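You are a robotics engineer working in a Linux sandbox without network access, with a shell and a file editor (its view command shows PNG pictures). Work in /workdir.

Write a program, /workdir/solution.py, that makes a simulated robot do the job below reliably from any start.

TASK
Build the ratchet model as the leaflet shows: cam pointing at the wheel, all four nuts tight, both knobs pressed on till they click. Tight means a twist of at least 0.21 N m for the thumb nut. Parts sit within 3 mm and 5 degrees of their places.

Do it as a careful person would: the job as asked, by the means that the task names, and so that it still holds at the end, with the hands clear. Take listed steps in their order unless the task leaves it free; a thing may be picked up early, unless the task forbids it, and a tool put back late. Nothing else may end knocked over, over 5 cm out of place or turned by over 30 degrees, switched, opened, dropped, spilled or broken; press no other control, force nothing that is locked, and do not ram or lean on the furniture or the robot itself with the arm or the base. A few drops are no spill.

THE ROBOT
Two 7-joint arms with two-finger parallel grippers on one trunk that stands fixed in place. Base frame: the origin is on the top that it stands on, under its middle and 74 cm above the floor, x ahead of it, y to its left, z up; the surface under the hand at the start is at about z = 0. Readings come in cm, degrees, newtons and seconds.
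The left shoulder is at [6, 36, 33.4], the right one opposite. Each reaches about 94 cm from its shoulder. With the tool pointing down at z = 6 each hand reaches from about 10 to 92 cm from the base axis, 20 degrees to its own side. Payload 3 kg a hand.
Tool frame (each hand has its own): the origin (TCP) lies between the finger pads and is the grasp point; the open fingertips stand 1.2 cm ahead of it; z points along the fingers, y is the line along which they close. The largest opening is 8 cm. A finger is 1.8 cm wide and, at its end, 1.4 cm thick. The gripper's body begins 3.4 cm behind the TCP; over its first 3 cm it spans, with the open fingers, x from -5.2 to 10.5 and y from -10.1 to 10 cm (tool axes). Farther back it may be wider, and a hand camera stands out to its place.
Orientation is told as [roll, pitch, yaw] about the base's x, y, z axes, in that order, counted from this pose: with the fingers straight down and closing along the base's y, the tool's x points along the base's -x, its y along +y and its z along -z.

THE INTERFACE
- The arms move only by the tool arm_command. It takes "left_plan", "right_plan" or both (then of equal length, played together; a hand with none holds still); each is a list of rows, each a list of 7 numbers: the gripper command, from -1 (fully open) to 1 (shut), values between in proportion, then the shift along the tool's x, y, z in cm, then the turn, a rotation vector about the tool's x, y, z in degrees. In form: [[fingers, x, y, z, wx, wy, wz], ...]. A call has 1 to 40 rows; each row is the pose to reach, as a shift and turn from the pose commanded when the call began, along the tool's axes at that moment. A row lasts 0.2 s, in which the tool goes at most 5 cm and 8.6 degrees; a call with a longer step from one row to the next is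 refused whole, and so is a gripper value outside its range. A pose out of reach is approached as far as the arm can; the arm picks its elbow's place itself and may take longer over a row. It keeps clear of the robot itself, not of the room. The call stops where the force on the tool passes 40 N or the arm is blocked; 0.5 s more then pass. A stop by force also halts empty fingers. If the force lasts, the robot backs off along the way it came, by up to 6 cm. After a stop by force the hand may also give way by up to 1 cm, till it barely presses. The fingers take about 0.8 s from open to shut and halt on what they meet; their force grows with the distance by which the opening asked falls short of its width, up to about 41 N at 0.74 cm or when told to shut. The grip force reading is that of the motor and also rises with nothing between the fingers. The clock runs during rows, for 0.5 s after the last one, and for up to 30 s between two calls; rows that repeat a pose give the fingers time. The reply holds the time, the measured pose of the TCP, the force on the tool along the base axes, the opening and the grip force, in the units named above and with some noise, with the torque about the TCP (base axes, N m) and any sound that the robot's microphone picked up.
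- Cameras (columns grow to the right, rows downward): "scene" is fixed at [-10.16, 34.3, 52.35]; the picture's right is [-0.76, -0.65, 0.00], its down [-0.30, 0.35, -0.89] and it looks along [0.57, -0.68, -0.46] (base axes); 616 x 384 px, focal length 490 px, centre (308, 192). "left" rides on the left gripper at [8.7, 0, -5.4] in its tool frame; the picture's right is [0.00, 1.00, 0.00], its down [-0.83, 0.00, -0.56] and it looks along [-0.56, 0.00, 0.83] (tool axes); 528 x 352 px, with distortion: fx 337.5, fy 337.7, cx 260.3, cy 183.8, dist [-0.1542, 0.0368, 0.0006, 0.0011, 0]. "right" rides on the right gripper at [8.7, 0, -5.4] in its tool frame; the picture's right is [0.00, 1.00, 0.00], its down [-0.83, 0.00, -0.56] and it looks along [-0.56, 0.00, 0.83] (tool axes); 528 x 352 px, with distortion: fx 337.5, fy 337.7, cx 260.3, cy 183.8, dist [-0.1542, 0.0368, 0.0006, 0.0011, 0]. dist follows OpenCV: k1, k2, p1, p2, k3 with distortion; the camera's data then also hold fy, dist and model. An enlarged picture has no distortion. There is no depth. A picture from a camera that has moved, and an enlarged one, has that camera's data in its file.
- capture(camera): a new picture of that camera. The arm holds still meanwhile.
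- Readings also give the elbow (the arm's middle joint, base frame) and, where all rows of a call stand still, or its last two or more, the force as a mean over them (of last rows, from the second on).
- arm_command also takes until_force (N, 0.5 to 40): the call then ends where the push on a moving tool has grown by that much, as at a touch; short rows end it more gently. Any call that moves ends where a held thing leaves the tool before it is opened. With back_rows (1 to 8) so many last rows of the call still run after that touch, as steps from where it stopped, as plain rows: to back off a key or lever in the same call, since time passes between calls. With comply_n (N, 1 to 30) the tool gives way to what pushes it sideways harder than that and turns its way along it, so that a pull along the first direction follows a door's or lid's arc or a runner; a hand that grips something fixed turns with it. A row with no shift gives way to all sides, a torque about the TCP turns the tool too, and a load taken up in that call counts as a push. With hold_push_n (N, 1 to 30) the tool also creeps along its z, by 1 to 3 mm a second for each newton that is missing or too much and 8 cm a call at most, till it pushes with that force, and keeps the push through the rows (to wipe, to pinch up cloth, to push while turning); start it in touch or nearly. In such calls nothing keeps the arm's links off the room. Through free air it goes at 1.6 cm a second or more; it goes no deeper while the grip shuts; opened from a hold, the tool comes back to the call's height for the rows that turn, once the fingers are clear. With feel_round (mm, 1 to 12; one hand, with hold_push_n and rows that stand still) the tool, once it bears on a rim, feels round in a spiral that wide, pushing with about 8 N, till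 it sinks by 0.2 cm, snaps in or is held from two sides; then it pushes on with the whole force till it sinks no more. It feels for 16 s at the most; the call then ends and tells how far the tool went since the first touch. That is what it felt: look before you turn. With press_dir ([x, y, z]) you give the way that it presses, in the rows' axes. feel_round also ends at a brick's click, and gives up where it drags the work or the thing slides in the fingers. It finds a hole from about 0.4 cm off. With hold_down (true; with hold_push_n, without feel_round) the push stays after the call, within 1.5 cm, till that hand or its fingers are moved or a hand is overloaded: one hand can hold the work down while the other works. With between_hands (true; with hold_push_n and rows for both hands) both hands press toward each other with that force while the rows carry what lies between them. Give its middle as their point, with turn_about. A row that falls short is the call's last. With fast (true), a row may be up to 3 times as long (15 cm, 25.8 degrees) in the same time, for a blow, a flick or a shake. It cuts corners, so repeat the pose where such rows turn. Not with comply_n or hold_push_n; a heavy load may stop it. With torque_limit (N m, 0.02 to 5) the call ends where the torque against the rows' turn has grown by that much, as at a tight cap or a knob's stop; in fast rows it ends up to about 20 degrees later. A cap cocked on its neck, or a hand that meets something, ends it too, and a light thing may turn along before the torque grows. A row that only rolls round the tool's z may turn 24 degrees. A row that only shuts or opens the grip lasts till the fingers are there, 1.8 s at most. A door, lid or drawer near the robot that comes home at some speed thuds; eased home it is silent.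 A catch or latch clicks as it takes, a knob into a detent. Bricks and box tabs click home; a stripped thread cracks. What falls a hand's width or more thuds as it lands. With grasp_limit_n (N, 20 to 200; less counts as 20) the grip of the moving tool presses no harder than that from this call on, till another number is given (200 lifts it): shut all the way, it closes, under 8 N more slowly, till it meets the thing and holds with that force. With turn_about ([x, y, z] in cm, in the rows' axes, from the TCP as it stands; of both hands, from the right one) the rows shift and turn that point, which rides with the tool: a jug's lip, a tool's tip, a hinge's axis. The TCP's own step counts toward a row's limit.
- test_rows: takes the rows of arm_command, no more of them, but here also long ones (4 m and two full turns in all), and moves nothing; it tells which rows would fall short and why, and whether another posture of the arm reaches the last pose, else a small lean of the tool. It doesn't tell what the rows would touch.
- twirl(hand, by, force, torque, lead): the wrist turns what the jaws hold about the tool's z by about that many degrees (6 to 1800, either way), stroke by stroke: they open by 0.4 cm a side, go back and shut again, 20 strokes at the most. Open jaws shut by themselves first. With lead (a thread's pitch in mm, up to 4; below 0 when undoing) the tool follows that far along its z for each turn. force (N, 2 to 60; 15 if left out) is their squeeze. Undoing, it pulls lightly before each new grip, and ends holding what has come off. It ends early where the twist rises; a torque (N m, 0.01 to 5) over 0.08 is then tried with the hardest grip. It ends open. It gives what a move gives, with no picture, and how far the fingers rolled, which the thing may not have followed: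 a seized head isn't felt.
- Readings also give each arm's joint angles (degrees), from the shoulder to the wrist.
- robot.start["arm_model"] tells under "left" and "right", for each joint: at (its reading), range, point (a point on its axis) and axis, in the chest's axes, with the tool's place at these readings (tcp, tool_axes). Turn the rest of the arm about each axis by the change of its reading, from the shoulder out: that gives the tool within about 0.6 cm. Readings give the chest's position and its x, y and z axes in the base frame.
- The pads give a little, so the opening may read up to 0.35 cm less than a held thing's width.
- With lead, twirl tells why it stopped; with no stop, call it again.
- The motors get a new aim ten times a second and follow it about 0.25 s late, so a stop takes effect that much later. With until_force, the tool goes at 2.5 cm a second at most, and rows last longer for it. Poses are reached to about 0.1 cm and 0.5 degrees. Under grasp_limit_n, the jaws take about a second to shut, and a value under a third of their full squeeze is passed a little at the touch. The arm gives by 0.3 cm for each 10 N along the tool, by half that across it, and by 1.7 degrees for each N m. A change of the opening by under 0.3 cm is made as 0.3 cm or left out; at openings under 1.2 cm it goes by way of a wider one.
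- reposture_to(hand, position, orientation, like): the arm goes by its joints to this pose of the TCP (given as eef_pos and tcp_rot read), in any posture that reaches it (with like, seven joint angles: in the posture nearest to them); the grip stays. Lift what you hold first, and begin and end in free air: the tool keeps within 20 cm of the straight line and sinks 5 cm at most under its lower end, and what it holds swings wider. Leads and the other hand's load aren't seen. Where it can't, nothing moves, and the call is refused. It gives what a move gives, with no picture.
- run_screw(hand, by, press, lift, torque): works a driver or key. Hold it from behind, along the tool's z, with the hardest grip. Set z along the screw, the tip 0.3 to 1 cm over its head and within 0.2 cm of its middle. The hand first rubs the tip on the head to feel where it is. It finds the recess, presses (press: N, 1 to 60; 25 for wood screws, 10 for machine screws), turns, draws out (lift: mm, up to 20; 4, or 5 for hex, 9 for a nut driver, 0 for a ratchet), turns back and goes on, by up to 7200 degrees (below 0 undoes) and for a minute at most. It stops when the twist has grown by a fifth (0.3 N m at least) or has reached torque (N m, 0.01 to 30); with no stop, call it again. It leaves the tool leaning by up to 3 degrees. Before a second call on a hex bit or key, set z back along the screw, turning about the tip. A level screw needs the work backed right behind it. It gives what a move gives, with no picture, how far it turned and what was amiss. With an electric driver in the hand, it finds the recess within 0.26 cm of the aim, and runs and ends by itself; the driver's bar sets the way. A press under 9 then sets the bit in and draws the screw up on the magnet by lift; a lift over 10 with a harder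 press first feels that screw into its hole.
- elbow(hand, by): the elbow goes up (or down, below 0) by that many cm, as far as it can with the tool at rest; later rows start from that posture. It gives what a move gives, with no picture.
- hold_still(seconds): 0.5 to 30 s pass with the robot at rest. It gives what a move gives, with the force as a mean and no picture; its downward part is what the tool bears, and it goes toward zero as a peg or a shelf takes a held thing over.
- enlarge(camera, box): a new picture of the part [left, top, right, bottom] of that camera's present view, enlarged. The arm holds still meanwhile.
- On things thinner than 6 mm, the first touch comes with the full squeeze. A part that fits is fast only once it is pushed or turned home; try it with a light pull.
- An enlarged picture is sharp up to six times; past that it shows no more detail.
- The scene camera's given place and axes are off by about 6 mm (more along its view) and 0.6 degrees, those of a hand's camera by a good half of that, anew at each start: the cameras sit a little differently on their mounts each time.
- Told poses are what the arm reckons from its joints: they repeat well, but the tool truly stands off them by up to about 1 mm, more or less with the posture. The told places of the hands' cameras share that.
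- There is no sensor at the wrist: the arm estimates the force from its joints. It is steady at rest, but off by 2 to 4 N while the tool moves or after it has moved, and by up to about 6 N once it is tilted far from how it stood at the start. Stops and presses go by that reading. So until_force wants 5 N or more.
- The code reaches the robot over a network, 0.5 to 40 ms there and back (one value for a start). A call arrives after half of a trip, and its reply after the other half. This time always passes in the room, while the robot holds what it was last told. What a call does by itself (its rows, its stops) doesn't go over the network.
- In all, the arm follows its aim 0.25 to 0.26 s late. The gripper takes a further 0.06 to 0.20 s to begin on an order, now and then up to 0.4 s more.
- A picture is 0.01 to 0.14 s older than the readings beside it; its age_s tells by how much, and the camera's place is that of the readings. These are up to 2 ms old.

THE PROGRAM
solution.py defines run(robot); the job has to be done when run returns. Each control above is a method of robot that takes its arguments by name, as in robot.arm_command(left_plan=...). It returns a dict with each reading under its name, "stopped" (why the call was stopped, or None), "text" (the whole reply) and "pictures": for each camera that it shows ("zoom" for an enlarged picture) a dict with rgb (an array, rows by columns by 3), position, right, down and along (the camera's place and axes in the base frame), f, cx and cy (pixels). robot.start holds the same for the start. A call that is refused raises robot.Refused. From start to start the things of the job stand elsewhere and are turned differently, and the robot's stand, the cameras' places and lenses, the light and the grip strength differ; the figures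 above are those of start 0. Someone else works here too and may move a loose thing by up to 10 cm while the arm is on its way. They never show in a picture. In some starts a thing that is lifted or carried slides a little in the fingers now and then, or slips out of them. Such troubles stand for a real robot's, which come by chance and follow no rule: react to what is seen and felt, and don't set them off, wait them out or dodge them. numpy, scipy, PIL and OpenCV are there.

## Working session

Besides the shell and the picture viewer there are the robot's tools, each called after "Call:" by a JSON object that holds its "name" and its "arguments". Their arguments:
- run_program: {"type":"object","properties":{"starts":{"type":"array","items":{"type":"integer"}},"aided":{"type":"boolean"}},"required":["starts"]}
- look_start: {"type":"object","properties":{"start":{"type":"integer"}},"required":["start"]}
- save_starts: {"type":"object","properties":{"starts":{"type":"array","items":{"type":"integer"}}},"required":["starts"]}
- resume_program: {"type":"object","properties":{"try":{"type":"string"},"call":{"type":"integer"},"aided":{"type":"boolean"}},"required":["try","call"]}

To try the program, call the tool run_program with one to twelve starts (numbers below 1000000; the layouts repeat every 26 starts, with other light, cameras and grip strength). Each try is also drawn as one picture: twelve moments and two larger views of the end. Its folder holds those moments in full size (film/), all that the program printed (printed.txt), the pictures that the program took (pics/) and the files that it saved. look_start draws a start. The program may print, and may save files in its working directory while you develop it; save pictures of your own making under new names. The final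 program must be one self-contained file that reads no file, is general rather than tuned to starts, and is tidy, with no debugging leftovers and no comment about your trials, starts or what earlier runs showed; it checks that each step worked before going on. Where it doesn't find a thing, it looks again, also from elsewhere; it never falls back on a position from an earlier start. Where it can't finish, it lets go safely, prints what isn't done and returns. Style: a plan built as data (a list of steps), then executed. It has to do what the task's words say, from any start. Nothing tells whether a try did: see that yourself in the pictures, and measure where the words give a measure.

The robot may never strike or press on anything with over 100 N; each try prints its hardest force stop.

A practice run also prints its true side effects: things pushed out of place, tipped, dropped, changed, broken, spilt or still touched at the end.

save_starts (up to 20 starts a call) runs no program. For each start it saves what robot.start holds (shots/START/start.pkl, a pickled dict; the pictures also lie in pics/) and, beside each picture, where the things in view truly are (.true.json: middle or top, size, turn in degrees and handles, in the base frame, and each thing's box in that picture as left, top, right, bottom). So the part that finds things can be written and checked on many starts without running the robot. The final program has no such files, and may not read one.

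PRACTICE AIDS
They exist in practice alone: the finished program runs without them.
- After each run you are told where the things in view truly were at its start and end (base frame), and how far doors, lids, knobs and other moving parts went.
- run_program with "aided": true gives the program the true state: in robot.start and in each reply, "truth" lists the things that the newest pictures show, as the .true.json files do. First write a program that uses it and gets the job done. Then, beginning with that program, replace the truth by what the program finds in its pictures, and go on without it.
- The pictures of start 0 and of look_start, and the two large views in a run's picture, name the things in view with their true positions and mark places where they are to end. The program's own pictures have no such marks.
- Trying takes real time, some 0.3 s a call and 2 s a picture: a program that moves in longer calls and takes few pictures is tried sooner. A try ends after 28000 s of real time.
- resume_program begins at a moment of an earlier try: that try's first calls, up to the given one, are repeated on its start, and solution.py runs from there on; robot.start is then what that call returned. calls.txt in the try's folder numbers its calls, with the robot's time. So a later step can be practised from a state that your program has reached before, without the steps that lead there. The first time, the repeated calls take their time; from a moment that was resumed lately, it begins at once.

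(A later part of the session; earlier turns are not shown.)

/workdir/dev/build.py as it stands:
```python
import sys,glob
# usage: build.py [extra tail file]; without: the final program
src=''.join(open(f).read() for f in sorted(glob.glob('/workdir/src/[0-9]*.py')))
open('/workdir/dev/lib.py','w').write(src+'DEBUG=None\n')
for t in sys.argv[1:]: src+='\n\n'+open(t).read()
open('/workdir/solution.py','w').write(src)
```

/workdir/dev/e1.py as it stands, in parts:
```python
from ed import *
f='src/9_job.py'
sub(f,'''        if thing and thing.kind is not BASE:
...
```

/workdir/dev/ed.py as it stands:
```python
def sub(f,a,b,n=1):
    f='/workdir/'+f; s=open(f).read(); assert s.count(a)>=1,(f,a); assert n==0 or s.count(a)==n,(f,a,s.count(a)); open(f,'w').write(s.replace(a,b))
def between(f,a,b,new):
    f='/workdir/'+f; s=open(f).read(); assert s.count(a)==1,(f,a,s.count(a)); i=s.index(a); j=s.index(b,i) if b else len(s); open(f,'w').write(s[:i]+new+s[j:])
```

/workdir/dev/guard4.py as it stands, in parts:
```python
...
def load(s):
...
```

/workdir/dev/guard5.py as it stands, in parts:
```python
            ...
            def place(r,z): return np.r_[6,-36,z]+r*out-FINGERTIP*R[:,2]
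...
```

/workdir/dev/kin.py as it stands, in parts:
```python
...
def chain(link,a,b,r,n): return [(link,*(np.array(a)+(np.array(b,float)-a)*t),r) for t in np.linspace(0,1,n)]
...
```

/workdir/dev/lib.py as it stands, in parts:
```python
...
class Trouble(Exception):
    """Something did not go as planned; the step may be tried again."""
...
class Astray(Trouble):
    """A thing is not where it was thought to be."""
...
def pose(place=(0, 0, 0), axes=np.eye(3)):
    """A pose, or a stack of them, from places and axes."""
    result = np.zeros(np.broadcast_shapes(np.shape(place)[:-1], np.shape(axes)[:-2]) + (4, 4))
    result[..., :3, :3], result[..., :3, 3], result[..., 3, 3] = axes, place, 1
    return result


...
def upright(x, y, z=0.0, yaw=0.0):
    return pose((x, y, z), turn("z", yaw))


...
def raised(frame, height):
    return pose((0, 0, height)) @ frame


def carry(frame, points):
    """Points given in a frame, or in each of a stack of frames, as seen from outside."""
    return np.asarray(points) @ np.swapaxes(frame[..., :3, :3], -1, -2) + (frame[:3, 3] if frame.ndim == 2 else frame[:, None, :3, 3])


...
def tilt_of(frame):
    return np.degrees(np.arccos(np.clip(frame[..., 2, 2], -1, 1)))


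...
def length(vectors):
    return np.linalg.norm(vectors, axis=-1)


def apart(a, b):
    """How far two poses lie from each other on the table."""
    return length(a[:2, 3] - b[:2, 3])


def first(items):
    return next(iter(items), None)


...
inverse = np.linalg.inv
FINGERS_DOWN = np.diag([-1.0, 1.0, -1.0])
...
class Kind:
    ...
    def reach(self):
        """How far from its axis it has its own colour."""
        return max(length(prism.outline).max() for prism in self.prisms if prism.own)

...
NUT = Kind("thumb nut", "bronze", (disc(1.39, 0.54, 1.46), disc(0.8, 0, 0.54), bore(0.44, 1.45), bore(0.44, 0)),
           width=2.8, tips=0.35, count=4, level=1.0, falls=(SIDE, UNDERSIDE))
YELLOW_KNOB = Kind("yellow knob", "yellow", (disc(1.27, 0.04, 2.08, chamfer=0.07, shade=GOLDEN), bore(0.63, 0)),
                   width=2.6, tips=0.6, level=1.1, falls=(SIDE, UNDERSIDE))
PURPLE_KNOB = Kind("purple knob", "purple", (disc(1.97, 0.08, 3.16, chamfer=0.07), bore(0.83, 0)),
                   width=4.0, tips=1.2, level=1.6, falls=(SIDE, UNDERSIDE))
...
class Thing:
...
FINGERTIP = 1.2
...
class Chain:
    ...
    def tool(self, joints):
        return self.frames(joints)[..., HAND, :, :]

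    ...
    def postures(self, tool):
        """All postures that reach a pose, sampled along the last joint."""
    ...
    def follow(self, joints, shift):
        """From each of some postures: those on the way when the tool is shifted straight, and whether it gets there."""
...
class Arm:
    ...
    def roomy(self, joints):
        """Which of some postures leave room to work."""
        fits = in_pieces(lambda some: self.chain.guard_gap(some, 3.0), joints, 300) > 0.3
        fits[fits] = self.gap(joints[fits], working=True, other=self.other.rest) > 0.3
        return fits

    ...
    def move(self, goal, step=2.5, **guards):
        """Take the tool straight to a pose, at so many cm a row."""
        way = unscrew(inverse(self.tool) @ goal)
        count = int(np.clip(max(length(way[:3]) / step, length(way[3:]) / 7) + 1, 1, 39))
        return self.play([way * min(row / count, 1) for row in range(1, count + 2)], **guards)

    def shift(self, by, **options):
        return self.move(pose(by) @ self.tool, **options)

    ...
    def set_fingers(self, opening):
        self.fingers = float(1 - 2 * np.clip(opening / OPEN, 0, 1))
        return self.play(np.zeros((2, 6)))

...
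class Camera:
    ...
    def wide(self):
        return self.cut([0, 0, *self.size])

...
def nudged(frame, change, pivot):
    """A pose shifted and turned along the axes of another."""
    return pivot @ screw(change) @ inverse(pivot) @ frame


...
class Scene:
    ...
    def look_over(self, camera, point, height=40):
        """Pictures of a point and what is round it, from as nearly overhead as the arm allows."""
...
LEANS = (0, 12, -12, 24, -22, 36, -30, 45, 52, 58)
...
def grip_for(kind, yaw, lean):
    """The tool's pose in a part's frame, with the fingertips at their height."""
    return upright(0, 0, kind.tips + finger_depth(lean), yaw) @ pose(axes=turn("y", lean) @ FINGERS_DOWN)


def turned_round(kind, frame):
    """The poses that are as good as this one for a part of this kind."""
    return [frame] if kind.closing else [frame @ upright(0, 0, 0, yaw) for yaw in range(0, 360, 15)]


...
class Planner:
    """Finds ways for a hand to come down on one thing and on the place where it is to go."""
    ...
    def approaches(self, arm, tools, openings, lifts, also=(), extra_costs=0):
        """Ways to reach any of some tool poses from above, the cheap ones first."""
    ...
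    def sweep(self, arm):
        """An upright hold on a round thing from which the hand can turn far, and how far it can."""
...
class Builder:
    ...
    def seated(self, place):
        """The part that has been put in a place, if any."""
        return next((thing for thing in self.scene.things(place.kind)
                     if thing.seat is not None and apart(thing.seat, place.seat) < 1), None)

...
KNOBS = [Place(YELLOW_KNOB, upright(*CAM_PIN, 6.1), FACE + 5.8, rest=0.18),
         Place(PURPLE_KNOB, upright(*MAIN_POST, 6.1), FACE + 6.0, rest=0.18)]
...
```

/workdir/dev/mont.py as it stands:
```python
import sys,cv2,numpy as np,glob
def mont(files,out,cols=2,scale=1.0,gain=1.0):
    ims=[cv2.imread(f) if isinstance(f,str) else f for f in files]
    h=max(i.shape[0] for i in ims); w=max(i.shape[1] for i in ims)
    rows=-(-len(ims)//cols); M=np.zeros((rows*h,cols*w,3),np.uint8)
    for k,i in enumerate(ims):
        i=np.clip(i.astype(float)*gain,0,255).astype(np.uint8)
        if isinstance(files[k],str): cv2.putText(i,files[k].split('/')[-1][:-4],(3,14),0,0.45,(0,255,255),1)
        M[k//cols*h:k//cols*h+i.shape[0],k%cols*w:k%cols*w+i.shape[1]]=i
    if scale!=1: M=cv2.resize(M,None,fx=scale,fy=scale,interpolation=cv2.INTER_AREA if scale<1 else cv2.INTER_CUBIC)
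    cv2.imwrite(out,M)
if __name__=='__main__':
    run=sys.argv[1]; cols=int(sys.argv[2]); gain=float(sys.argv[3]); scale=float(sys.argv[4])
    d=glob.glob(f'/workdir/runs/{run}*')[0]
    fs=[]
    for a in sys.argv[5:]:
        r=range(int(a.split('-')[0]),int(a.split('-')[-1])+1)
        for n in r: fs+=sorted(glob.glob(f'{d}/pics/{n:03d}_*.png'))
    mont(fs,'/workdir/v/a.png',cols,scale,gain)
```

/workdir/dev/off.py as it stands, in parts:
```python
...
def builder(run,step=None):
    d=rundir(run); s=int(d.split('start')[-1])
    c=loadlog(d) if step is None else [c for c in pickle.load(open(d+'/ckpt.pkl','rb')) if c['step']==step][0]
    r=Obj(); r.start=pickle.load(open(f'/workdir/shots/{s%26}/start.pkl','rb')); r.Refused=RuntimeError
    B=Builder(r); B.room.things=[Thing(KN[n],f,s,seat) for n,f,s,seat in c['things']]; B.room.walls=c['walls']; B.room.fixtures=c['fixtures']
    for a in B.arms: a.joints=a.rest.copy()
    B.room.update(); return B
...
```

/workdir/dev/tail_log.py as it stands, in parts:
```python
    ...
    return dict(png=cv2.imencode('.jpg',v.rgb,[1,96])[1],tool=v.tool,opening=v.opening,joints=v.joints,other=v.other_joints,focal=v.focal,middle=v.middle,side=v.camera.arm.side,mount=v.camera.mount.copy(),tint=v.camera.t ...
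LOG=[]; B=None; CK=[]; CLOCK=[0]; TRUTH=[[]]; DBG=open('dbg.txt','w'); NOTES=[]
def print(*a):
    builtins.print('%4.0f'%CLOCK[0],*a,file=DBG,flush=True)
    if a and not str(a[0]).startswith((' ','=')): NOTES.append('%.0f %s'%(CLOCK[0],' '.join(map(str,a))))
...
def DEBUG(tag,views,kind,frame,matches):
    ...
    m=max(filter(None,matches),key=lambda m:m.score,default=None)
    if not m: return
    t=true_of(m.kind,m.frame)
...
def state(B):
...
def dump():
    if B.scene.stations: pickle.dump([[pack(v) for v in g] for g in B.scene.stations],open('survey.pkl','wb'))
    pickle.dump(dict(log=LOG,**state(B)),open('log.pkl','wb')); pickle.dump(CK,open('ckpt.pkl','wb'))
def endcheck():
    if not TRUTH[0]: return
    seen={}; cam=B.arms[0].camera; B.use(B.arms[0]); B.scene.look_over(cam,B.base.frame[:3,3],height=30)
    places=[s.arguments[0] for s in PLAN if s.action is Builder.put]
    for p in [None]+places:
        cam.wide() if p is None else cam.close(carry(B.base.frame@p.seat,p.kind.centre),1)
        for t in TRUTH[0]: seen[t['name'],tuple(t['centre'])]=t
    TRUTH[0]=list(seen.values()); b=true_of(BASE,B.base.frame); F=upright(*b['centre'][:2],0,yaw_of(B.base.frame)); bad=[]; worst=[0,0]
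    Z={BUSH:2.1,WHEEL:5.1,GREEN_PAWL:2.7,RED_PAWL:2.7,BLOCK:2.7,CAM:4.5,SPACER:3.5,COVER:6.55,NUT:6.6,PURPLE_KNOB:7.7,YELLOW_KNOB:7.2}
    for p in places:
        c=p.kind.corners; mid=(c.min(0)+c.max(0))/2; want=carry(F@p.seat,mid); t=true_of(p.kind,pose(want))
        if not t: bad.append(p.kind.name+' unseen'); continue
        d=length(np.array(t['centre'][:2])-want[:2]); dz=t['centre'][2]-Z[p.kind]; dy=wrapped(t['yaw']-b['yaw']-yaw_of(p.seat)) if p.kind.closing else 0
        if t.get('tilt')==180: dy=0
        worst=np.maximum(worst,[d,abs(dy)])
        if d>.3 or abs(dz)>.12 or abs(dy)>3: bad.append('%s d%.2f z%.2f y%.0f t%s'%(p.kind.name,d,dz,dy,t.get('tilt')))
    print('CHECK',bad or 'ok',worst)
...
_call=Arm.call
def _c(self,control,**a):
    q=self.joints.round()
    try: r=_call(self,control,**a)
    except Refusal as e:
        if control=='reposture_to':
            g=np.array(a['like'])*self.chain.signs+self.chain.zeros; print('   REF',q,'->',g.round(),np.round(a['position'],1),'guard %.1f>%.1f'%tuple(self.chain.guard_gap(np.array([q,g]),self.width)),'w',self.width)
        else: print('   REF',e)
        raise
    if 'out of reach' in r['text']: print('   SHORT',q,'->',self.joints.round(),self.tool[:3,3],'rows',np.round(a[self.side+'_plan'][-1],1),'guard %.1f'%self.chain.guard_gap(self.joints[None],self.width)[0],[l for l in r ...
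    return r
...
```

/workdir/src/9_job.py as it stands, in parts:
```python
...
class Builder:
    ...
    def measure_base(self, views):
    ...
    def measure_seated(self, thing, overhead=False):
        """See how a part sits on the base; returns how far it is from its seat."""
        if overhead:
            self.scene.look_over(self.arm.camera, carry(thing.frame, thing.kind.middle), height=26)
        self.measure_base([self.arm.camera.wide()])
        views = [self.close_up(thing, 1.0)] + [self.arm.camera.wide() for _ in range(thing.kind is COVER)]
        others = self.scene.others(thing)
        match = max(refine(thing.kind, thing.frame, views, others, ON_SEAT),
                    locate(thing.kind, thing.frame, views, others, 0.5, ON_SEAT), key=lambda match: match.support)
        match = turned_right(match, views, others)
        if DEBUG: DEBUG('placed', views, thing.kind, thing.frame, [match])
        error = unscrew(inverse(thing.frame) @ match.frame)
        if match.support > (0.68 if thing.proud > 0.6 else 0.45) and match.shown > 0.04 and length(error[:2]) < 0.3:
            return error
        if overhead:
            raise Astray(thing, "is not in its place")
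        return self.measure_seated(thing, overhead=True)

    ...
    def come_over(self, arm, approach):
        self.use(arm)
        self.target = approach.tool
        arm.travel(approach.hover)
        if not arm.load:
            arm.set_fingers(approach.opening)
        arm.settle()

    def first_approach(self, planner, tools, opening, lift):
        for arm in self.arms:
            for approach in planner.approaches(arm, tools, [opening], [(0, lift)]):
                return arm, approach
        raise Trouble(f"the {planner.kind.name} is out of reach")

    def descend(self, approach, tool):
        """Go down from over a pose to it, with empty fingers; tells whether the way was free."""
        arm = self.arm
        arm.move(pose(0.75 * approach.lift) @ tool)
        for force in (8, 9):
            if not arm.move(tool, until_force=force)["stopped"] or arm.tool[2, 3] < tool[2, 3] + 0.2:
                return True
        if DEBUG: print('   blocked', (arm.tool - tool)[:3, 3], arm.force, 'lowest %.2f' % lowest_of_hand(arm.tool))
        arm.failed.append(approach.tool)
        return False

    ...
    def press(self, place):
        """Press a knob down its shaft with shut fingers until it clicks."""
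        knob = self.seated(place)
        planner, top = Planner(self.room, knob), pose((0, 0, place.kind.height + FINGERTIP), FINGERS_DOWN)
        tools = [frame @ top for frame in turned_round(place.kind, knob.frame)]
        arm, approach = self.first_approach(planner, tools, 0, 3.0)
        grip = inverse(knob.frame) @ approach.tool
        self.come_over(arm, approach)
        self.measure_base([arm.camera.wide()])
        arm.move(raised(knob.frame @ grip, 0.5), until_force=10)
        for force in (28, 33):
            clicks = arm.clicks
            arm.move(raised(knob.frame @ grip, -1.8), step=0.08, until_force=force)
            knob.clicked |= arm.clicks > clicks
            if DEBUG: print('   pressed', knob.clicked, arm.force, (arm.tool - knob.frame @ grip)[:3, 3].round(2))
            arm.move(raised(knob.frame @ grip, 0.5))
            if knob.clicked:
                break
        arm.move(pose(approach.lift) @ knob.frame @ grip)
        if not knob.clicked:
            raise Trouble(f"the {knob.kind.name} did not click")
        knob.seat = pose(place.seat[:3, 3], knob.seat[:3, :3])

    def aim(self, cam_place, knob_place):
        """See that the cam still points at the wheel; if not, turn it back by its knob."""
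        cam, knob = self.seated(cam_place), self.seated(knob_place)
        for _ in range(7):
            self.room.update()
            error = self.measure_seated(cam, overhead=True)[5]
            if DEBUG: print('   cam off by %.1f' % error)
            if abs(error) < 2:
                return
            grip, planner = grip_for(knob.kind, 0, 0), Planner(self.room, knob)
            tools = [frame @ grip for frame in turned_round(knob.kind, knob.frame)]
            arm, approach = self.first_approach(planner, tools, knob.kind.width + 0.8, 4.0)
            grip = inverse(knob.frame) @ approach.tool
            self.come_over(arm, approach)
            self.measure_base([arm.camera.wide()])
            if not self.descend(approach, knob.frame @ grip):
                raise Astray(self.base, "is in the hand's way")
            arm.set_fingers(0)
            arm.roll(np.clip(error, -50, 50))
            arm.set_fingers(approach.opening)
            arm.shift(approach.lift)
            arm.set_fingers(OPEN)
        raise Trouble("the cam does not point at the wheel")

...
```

```bash
cd /workdir/dev; export OMP_NUM_THREADS=1 OPENBLAS_NUM_THREADS=1; cat > _a.py <<'E'
from off import *
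B=builder('071_start72',27); place=KNOBS[1]; knob=B.seated(place)
planner, top = Planner(B.room, knob), pose((0, 0, place.kind.height + FINGERTIP), FINGERS_DOWN)
tools = [frame @ top for frame in turned_round(place.kind, knob.frame)]
arm=B.arms[0]
J=np.vstack([arm.chain.postures(t) for t in tools]); r=arm.roomy(J); J=J[r]
path,poss=arm.chain.follow(J,np.tile([0,0,3.],(len(J),1))); k=np.abs(J[:,2]).argmin(); print(path[:,k]); print(J.min(0),J.max(0))
print(length(tools[0][:3,3]-[6,-36,33.4]))
a=np.array([-47,-7,18,-120,20,126,99.]); b=np.array([-18,-21,44,-120,-31,164,-18.]); print(arm.chain.tool(np.linspace(a,b,6))[:,:3,3].T)
E
python3 _a.py; grep -h -B6 LEG ../runs/068_start26/dbg.txt | cut -c1-170
```

```text
[[ -46.62   11.47   34.91 -147.05  163.98  204.35 -105.  ]
 [ -48.24   10.24   36.06 -146.97  165.91  205.4  -107.26]
 [ -49.73    8.97   37.04 -146.87  167.86  206.46 -109.55]
 [ -51.07    7.67   37.85 -146.76  169.84  207.54 -111.86]
 [ -52.25    6.33   38.48 -146.65  171.81  208.63 -114.17]
 [ -52.24    6.33   38.47 -146.64  171.78  208.64 -114.13]]
[-160.3   -54.96 -145.09 -171.96 -162.72  124.12 -162.  ] [ 133.38   54.96  138.24 -147.05  163.98  210.6   162.  ]
35.92101715115341
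[[ 57.37  61.9   65.19  66.26  64.17  58.33]
 [-59.79 -52.13 -42.33 -30.48 -17.21  -3.62]
 [ 40.32  44.13  48.52  52.98  56.95  59.83]]
1321   take thumb nut right lean -12 lift [ 0.   0.  10.5] cost 32/16 
1335    193 hover thumb nut [ 43.26 -78.54  -0.    -5.6 ] d [-0.33 -0.1  -0.   -4.26] 0.98/1.00 T [38.9, -50.7, 6.6] 70.0 t0
1340    194 grasp thumb nut [ 43.28 -78.57   0.01  -0.05] d [ 0.02 -0.03  0.01  1.29] 0.99/1.00 T [38.9, -50.7, 6.6] 70.0 t0
1343    width 2.72 42.2
1351    STOP stopped (right hand): the arm was blocked; the commanded pose is now the measured one
1351    STOP stopped (right hand): the arm was blocked; the commanded pose is now the measured one
1351    LEG right [ -47.   -7.   18. -120.   20.  126.   99.] [ -18.  -21.   44. -120.  -31.  164.  -18.] at [-32.  20.  32. -71. -12.  73.  63.] tool [ 64.36 -44.68  47.
```

```bash
cd /workdir/dev; export OMP_NUM_THREADS=1 OPENBLAS_NUM_THREADS=1; cat > _e.py <<'E'
from ed import *
between('src/9_job.py',"    def first_approach(self","    def descend(self",'''    def come_to(self, thing, grips, opening, lift):
        """Bring a hand over a part on the base, for the first of some poses in its frame that is in reach."""
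        planner = Planner(self.room, thing)
        for grip, arm in itertools.product(grips, self.arms):
            tools = [frame @ grip for frame in turned_round(thing.kind, thing.frame)]
            for approach in planner.approaches(arm, tools, [opening], [(0, lift), (0, lift - 1)]):
                grip = inverse(thing.frame) @ approach.tool
                self.come_over(arm, approach)
                self.measure_base([arm.camera.wide()])
                return arm, approach, thing.frame @ grip
        raise Trouble(f"the {thing.kind.name} is out of reach")

''')
between('src/9_job.py',"        planner, top = Planner(self.room, knob), pose(","        if not knob.clicked:",'''        grips = [raised(grip_for(knob.kind, 0, lean), knob.kind.height - knob.kind.tips) for lean in LEANS[:5]]
        arm, approach, touch = self.come_to(knob, grips, 0, 3.0)
        arm.move(raised(touch, 0.5), until_force=10)
        for force in (28, 33):
            clicks = arm.clicks
            arm.move(raised(touch, -1.8), step=0.08, until_force=force)
            knob.clicked |= arm.clicks > clicks
            if DEBUG: print('   pressed', knob.clicked, arm.force, (arm.tool - touch)[:3, 3].round(2), 'lean %.0f' % (180 - tilt_of(touch)))
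            arm.move(raised(touch, 0.5))
            if knob.clicked:
                break
        arm.move(pose(approach.lift) @ touch)
''')
between('src/9_job.py',"            grip, planner = grip_for(knob.kind, 0, 0), Planner(self.room, knob)","            arm.set_fingers(approach.opening)\n            arm.shift(approach.lift)",'''            grips = [grip_for(knob.kind, 0, lean) for lean in LEANS[:5]]
            arm, approach, hold = self.come_to(knob, grips, knob.kind.width + 0.8, 4.0)
            if not self.descend(approach, hold):
                raise Astray(self.base, "is in the hand's way")
            arm.set_fingers(0)
            arm.move(nudged(arm.tool, (0, 0, 0, 0, 0, -np.clip(error, -50, 50)), knob.frame))
''')
sub('src/9_job.py',"""        if overhead:
            self.scene.look_over(self.arm.camera, carry(thing.frame, thing.kind.middle), height=26)
        self.measure_base""","""        overhead |= apart(self.arm.tool, thing.frame) > 14
        if overhead:
            self.scene.look_over(self.arm.camera, carry(thing.frame, thing.kind.middle), height=26)
        self.measure_base""")
sub('dev/tail_log.py',"""    q=self.joints.round()
    try: r=_call(self,control,**a)
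""","""    q=self.joints.round(); t0=CLOCK[0]
    try: r=_call(self,control,**a)
""")
sub('dev/tail_log.py',"""    if 'out of reach' in r['text']: print('   SHORT'""","""    if control=='reposture_to':
        g=np.array(a['like'])*self.chain.signs+self.chain.zeros
        LEGS.append((self.side,t0,CLOCK[0],q,g,self.joints.copy(),self.other.joints.copy(),self.width,self.load and self.load.kind.name))
    if 'out of reach' in r['text']: print('   SHORT'""")
sub('dev/tail_log.py',"LOG=[]; B=None;","LEGS=[]; LOG=[]; B=None;")
sub('dev/tail_log.py',"dict(log=LOG,**state(B))","dict(log=LOG,legs=LEGS,**state(B))")
sub('dev/tail_log.py',"""        if not t: bad.append(p.kind.name+' unseen'); continue
""","""        if not t or p.kind is NUT and length(np.array(t['centre'][:2])-want[:2])>11: continue
""")
E
python3 _e.py; python3 build.py tail_log.py; cat > _a.py <<'E'
from off import *
B=builder('071_start72',27); B.room.fixtures[:]=0; B.room.things=[]
arm=B.arms[0]
for kind,z in ((PURPLE_KNOB,6.28),(YELLOW_KNOB,6.28)):
  out=[]
  for r in np.arange(20,34,1.):
    knob=Thing(kind,upright(6+r*.96,-36-r*.28,z)); B.room.things=[knob]; planner=Planner(B.room,knob); ok=''
    for lean in LEANS[:5]:
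        grip=raised(grip_for(kind,0,lean),kind.height-kind.tips); tools=[f@grip for f in turned_round(kind,knob.frame)]
        a=first(planner.approaches(arm,tools,[0],[(0,3),(0,2)])); ok+='x' if a else '.'
    out.append('%d:%s'%(r,ok))
  print(kind.name,' '.join(out))
out=[]
for r in np.arange(21,33,.5):
    nut=Thing(NUT,upright(6+r*.96,-36-r*.28,6.62)); B.room.things=[nut]; o=Planner(B.room,nut).sweep(arm); out.append('%.1f:%s'%(r,o and '%d/%d'%(o[2],o[1].cost)))
print(' '.join(out))
E
time python3 _a.py
```

```text
purple knob 20:xxxxx 21:xxxxx 22:xxxxx 23:xxxxx 24:xxxxx 25:xxxxx 26:xxxxx 27:xxxxx 28:xxxxx 29:xxxxx 30:xxxxx 31:xxxxx 32:xxxxx 33:xxxxx
yellow knob 20:xxxxx 21:xxxxx 22:xxxxx 23:xxxxx 24:xxxxx 25:xxxxx 26:xxxxx 27:xxxxx 28:xxxxx 29:xxxxx 30:xxxxx 31:xxxxx 32:xxxxx 33:xxxxx
21.0:122/75 21.5:290/70 22.0:296/58 22.5:293/55 23.0:293/51 23.5:302/44 24.0:302/44 24.5:305/36 25.0:305/35 25.5:302/34 26.0:302/34 26.5:299/33 27.0:299/33 27.5:296/33 28.0:296/33 28.5:296/34 29.0:308/34 29.5:308/34 30.0:308/35 30.5:305/35 31.0:305/36 31.5:305/36 32.0:299/39 32.5:299/38
real	1m23.207s
user	1m21.592s
sys	0m0.511s
```

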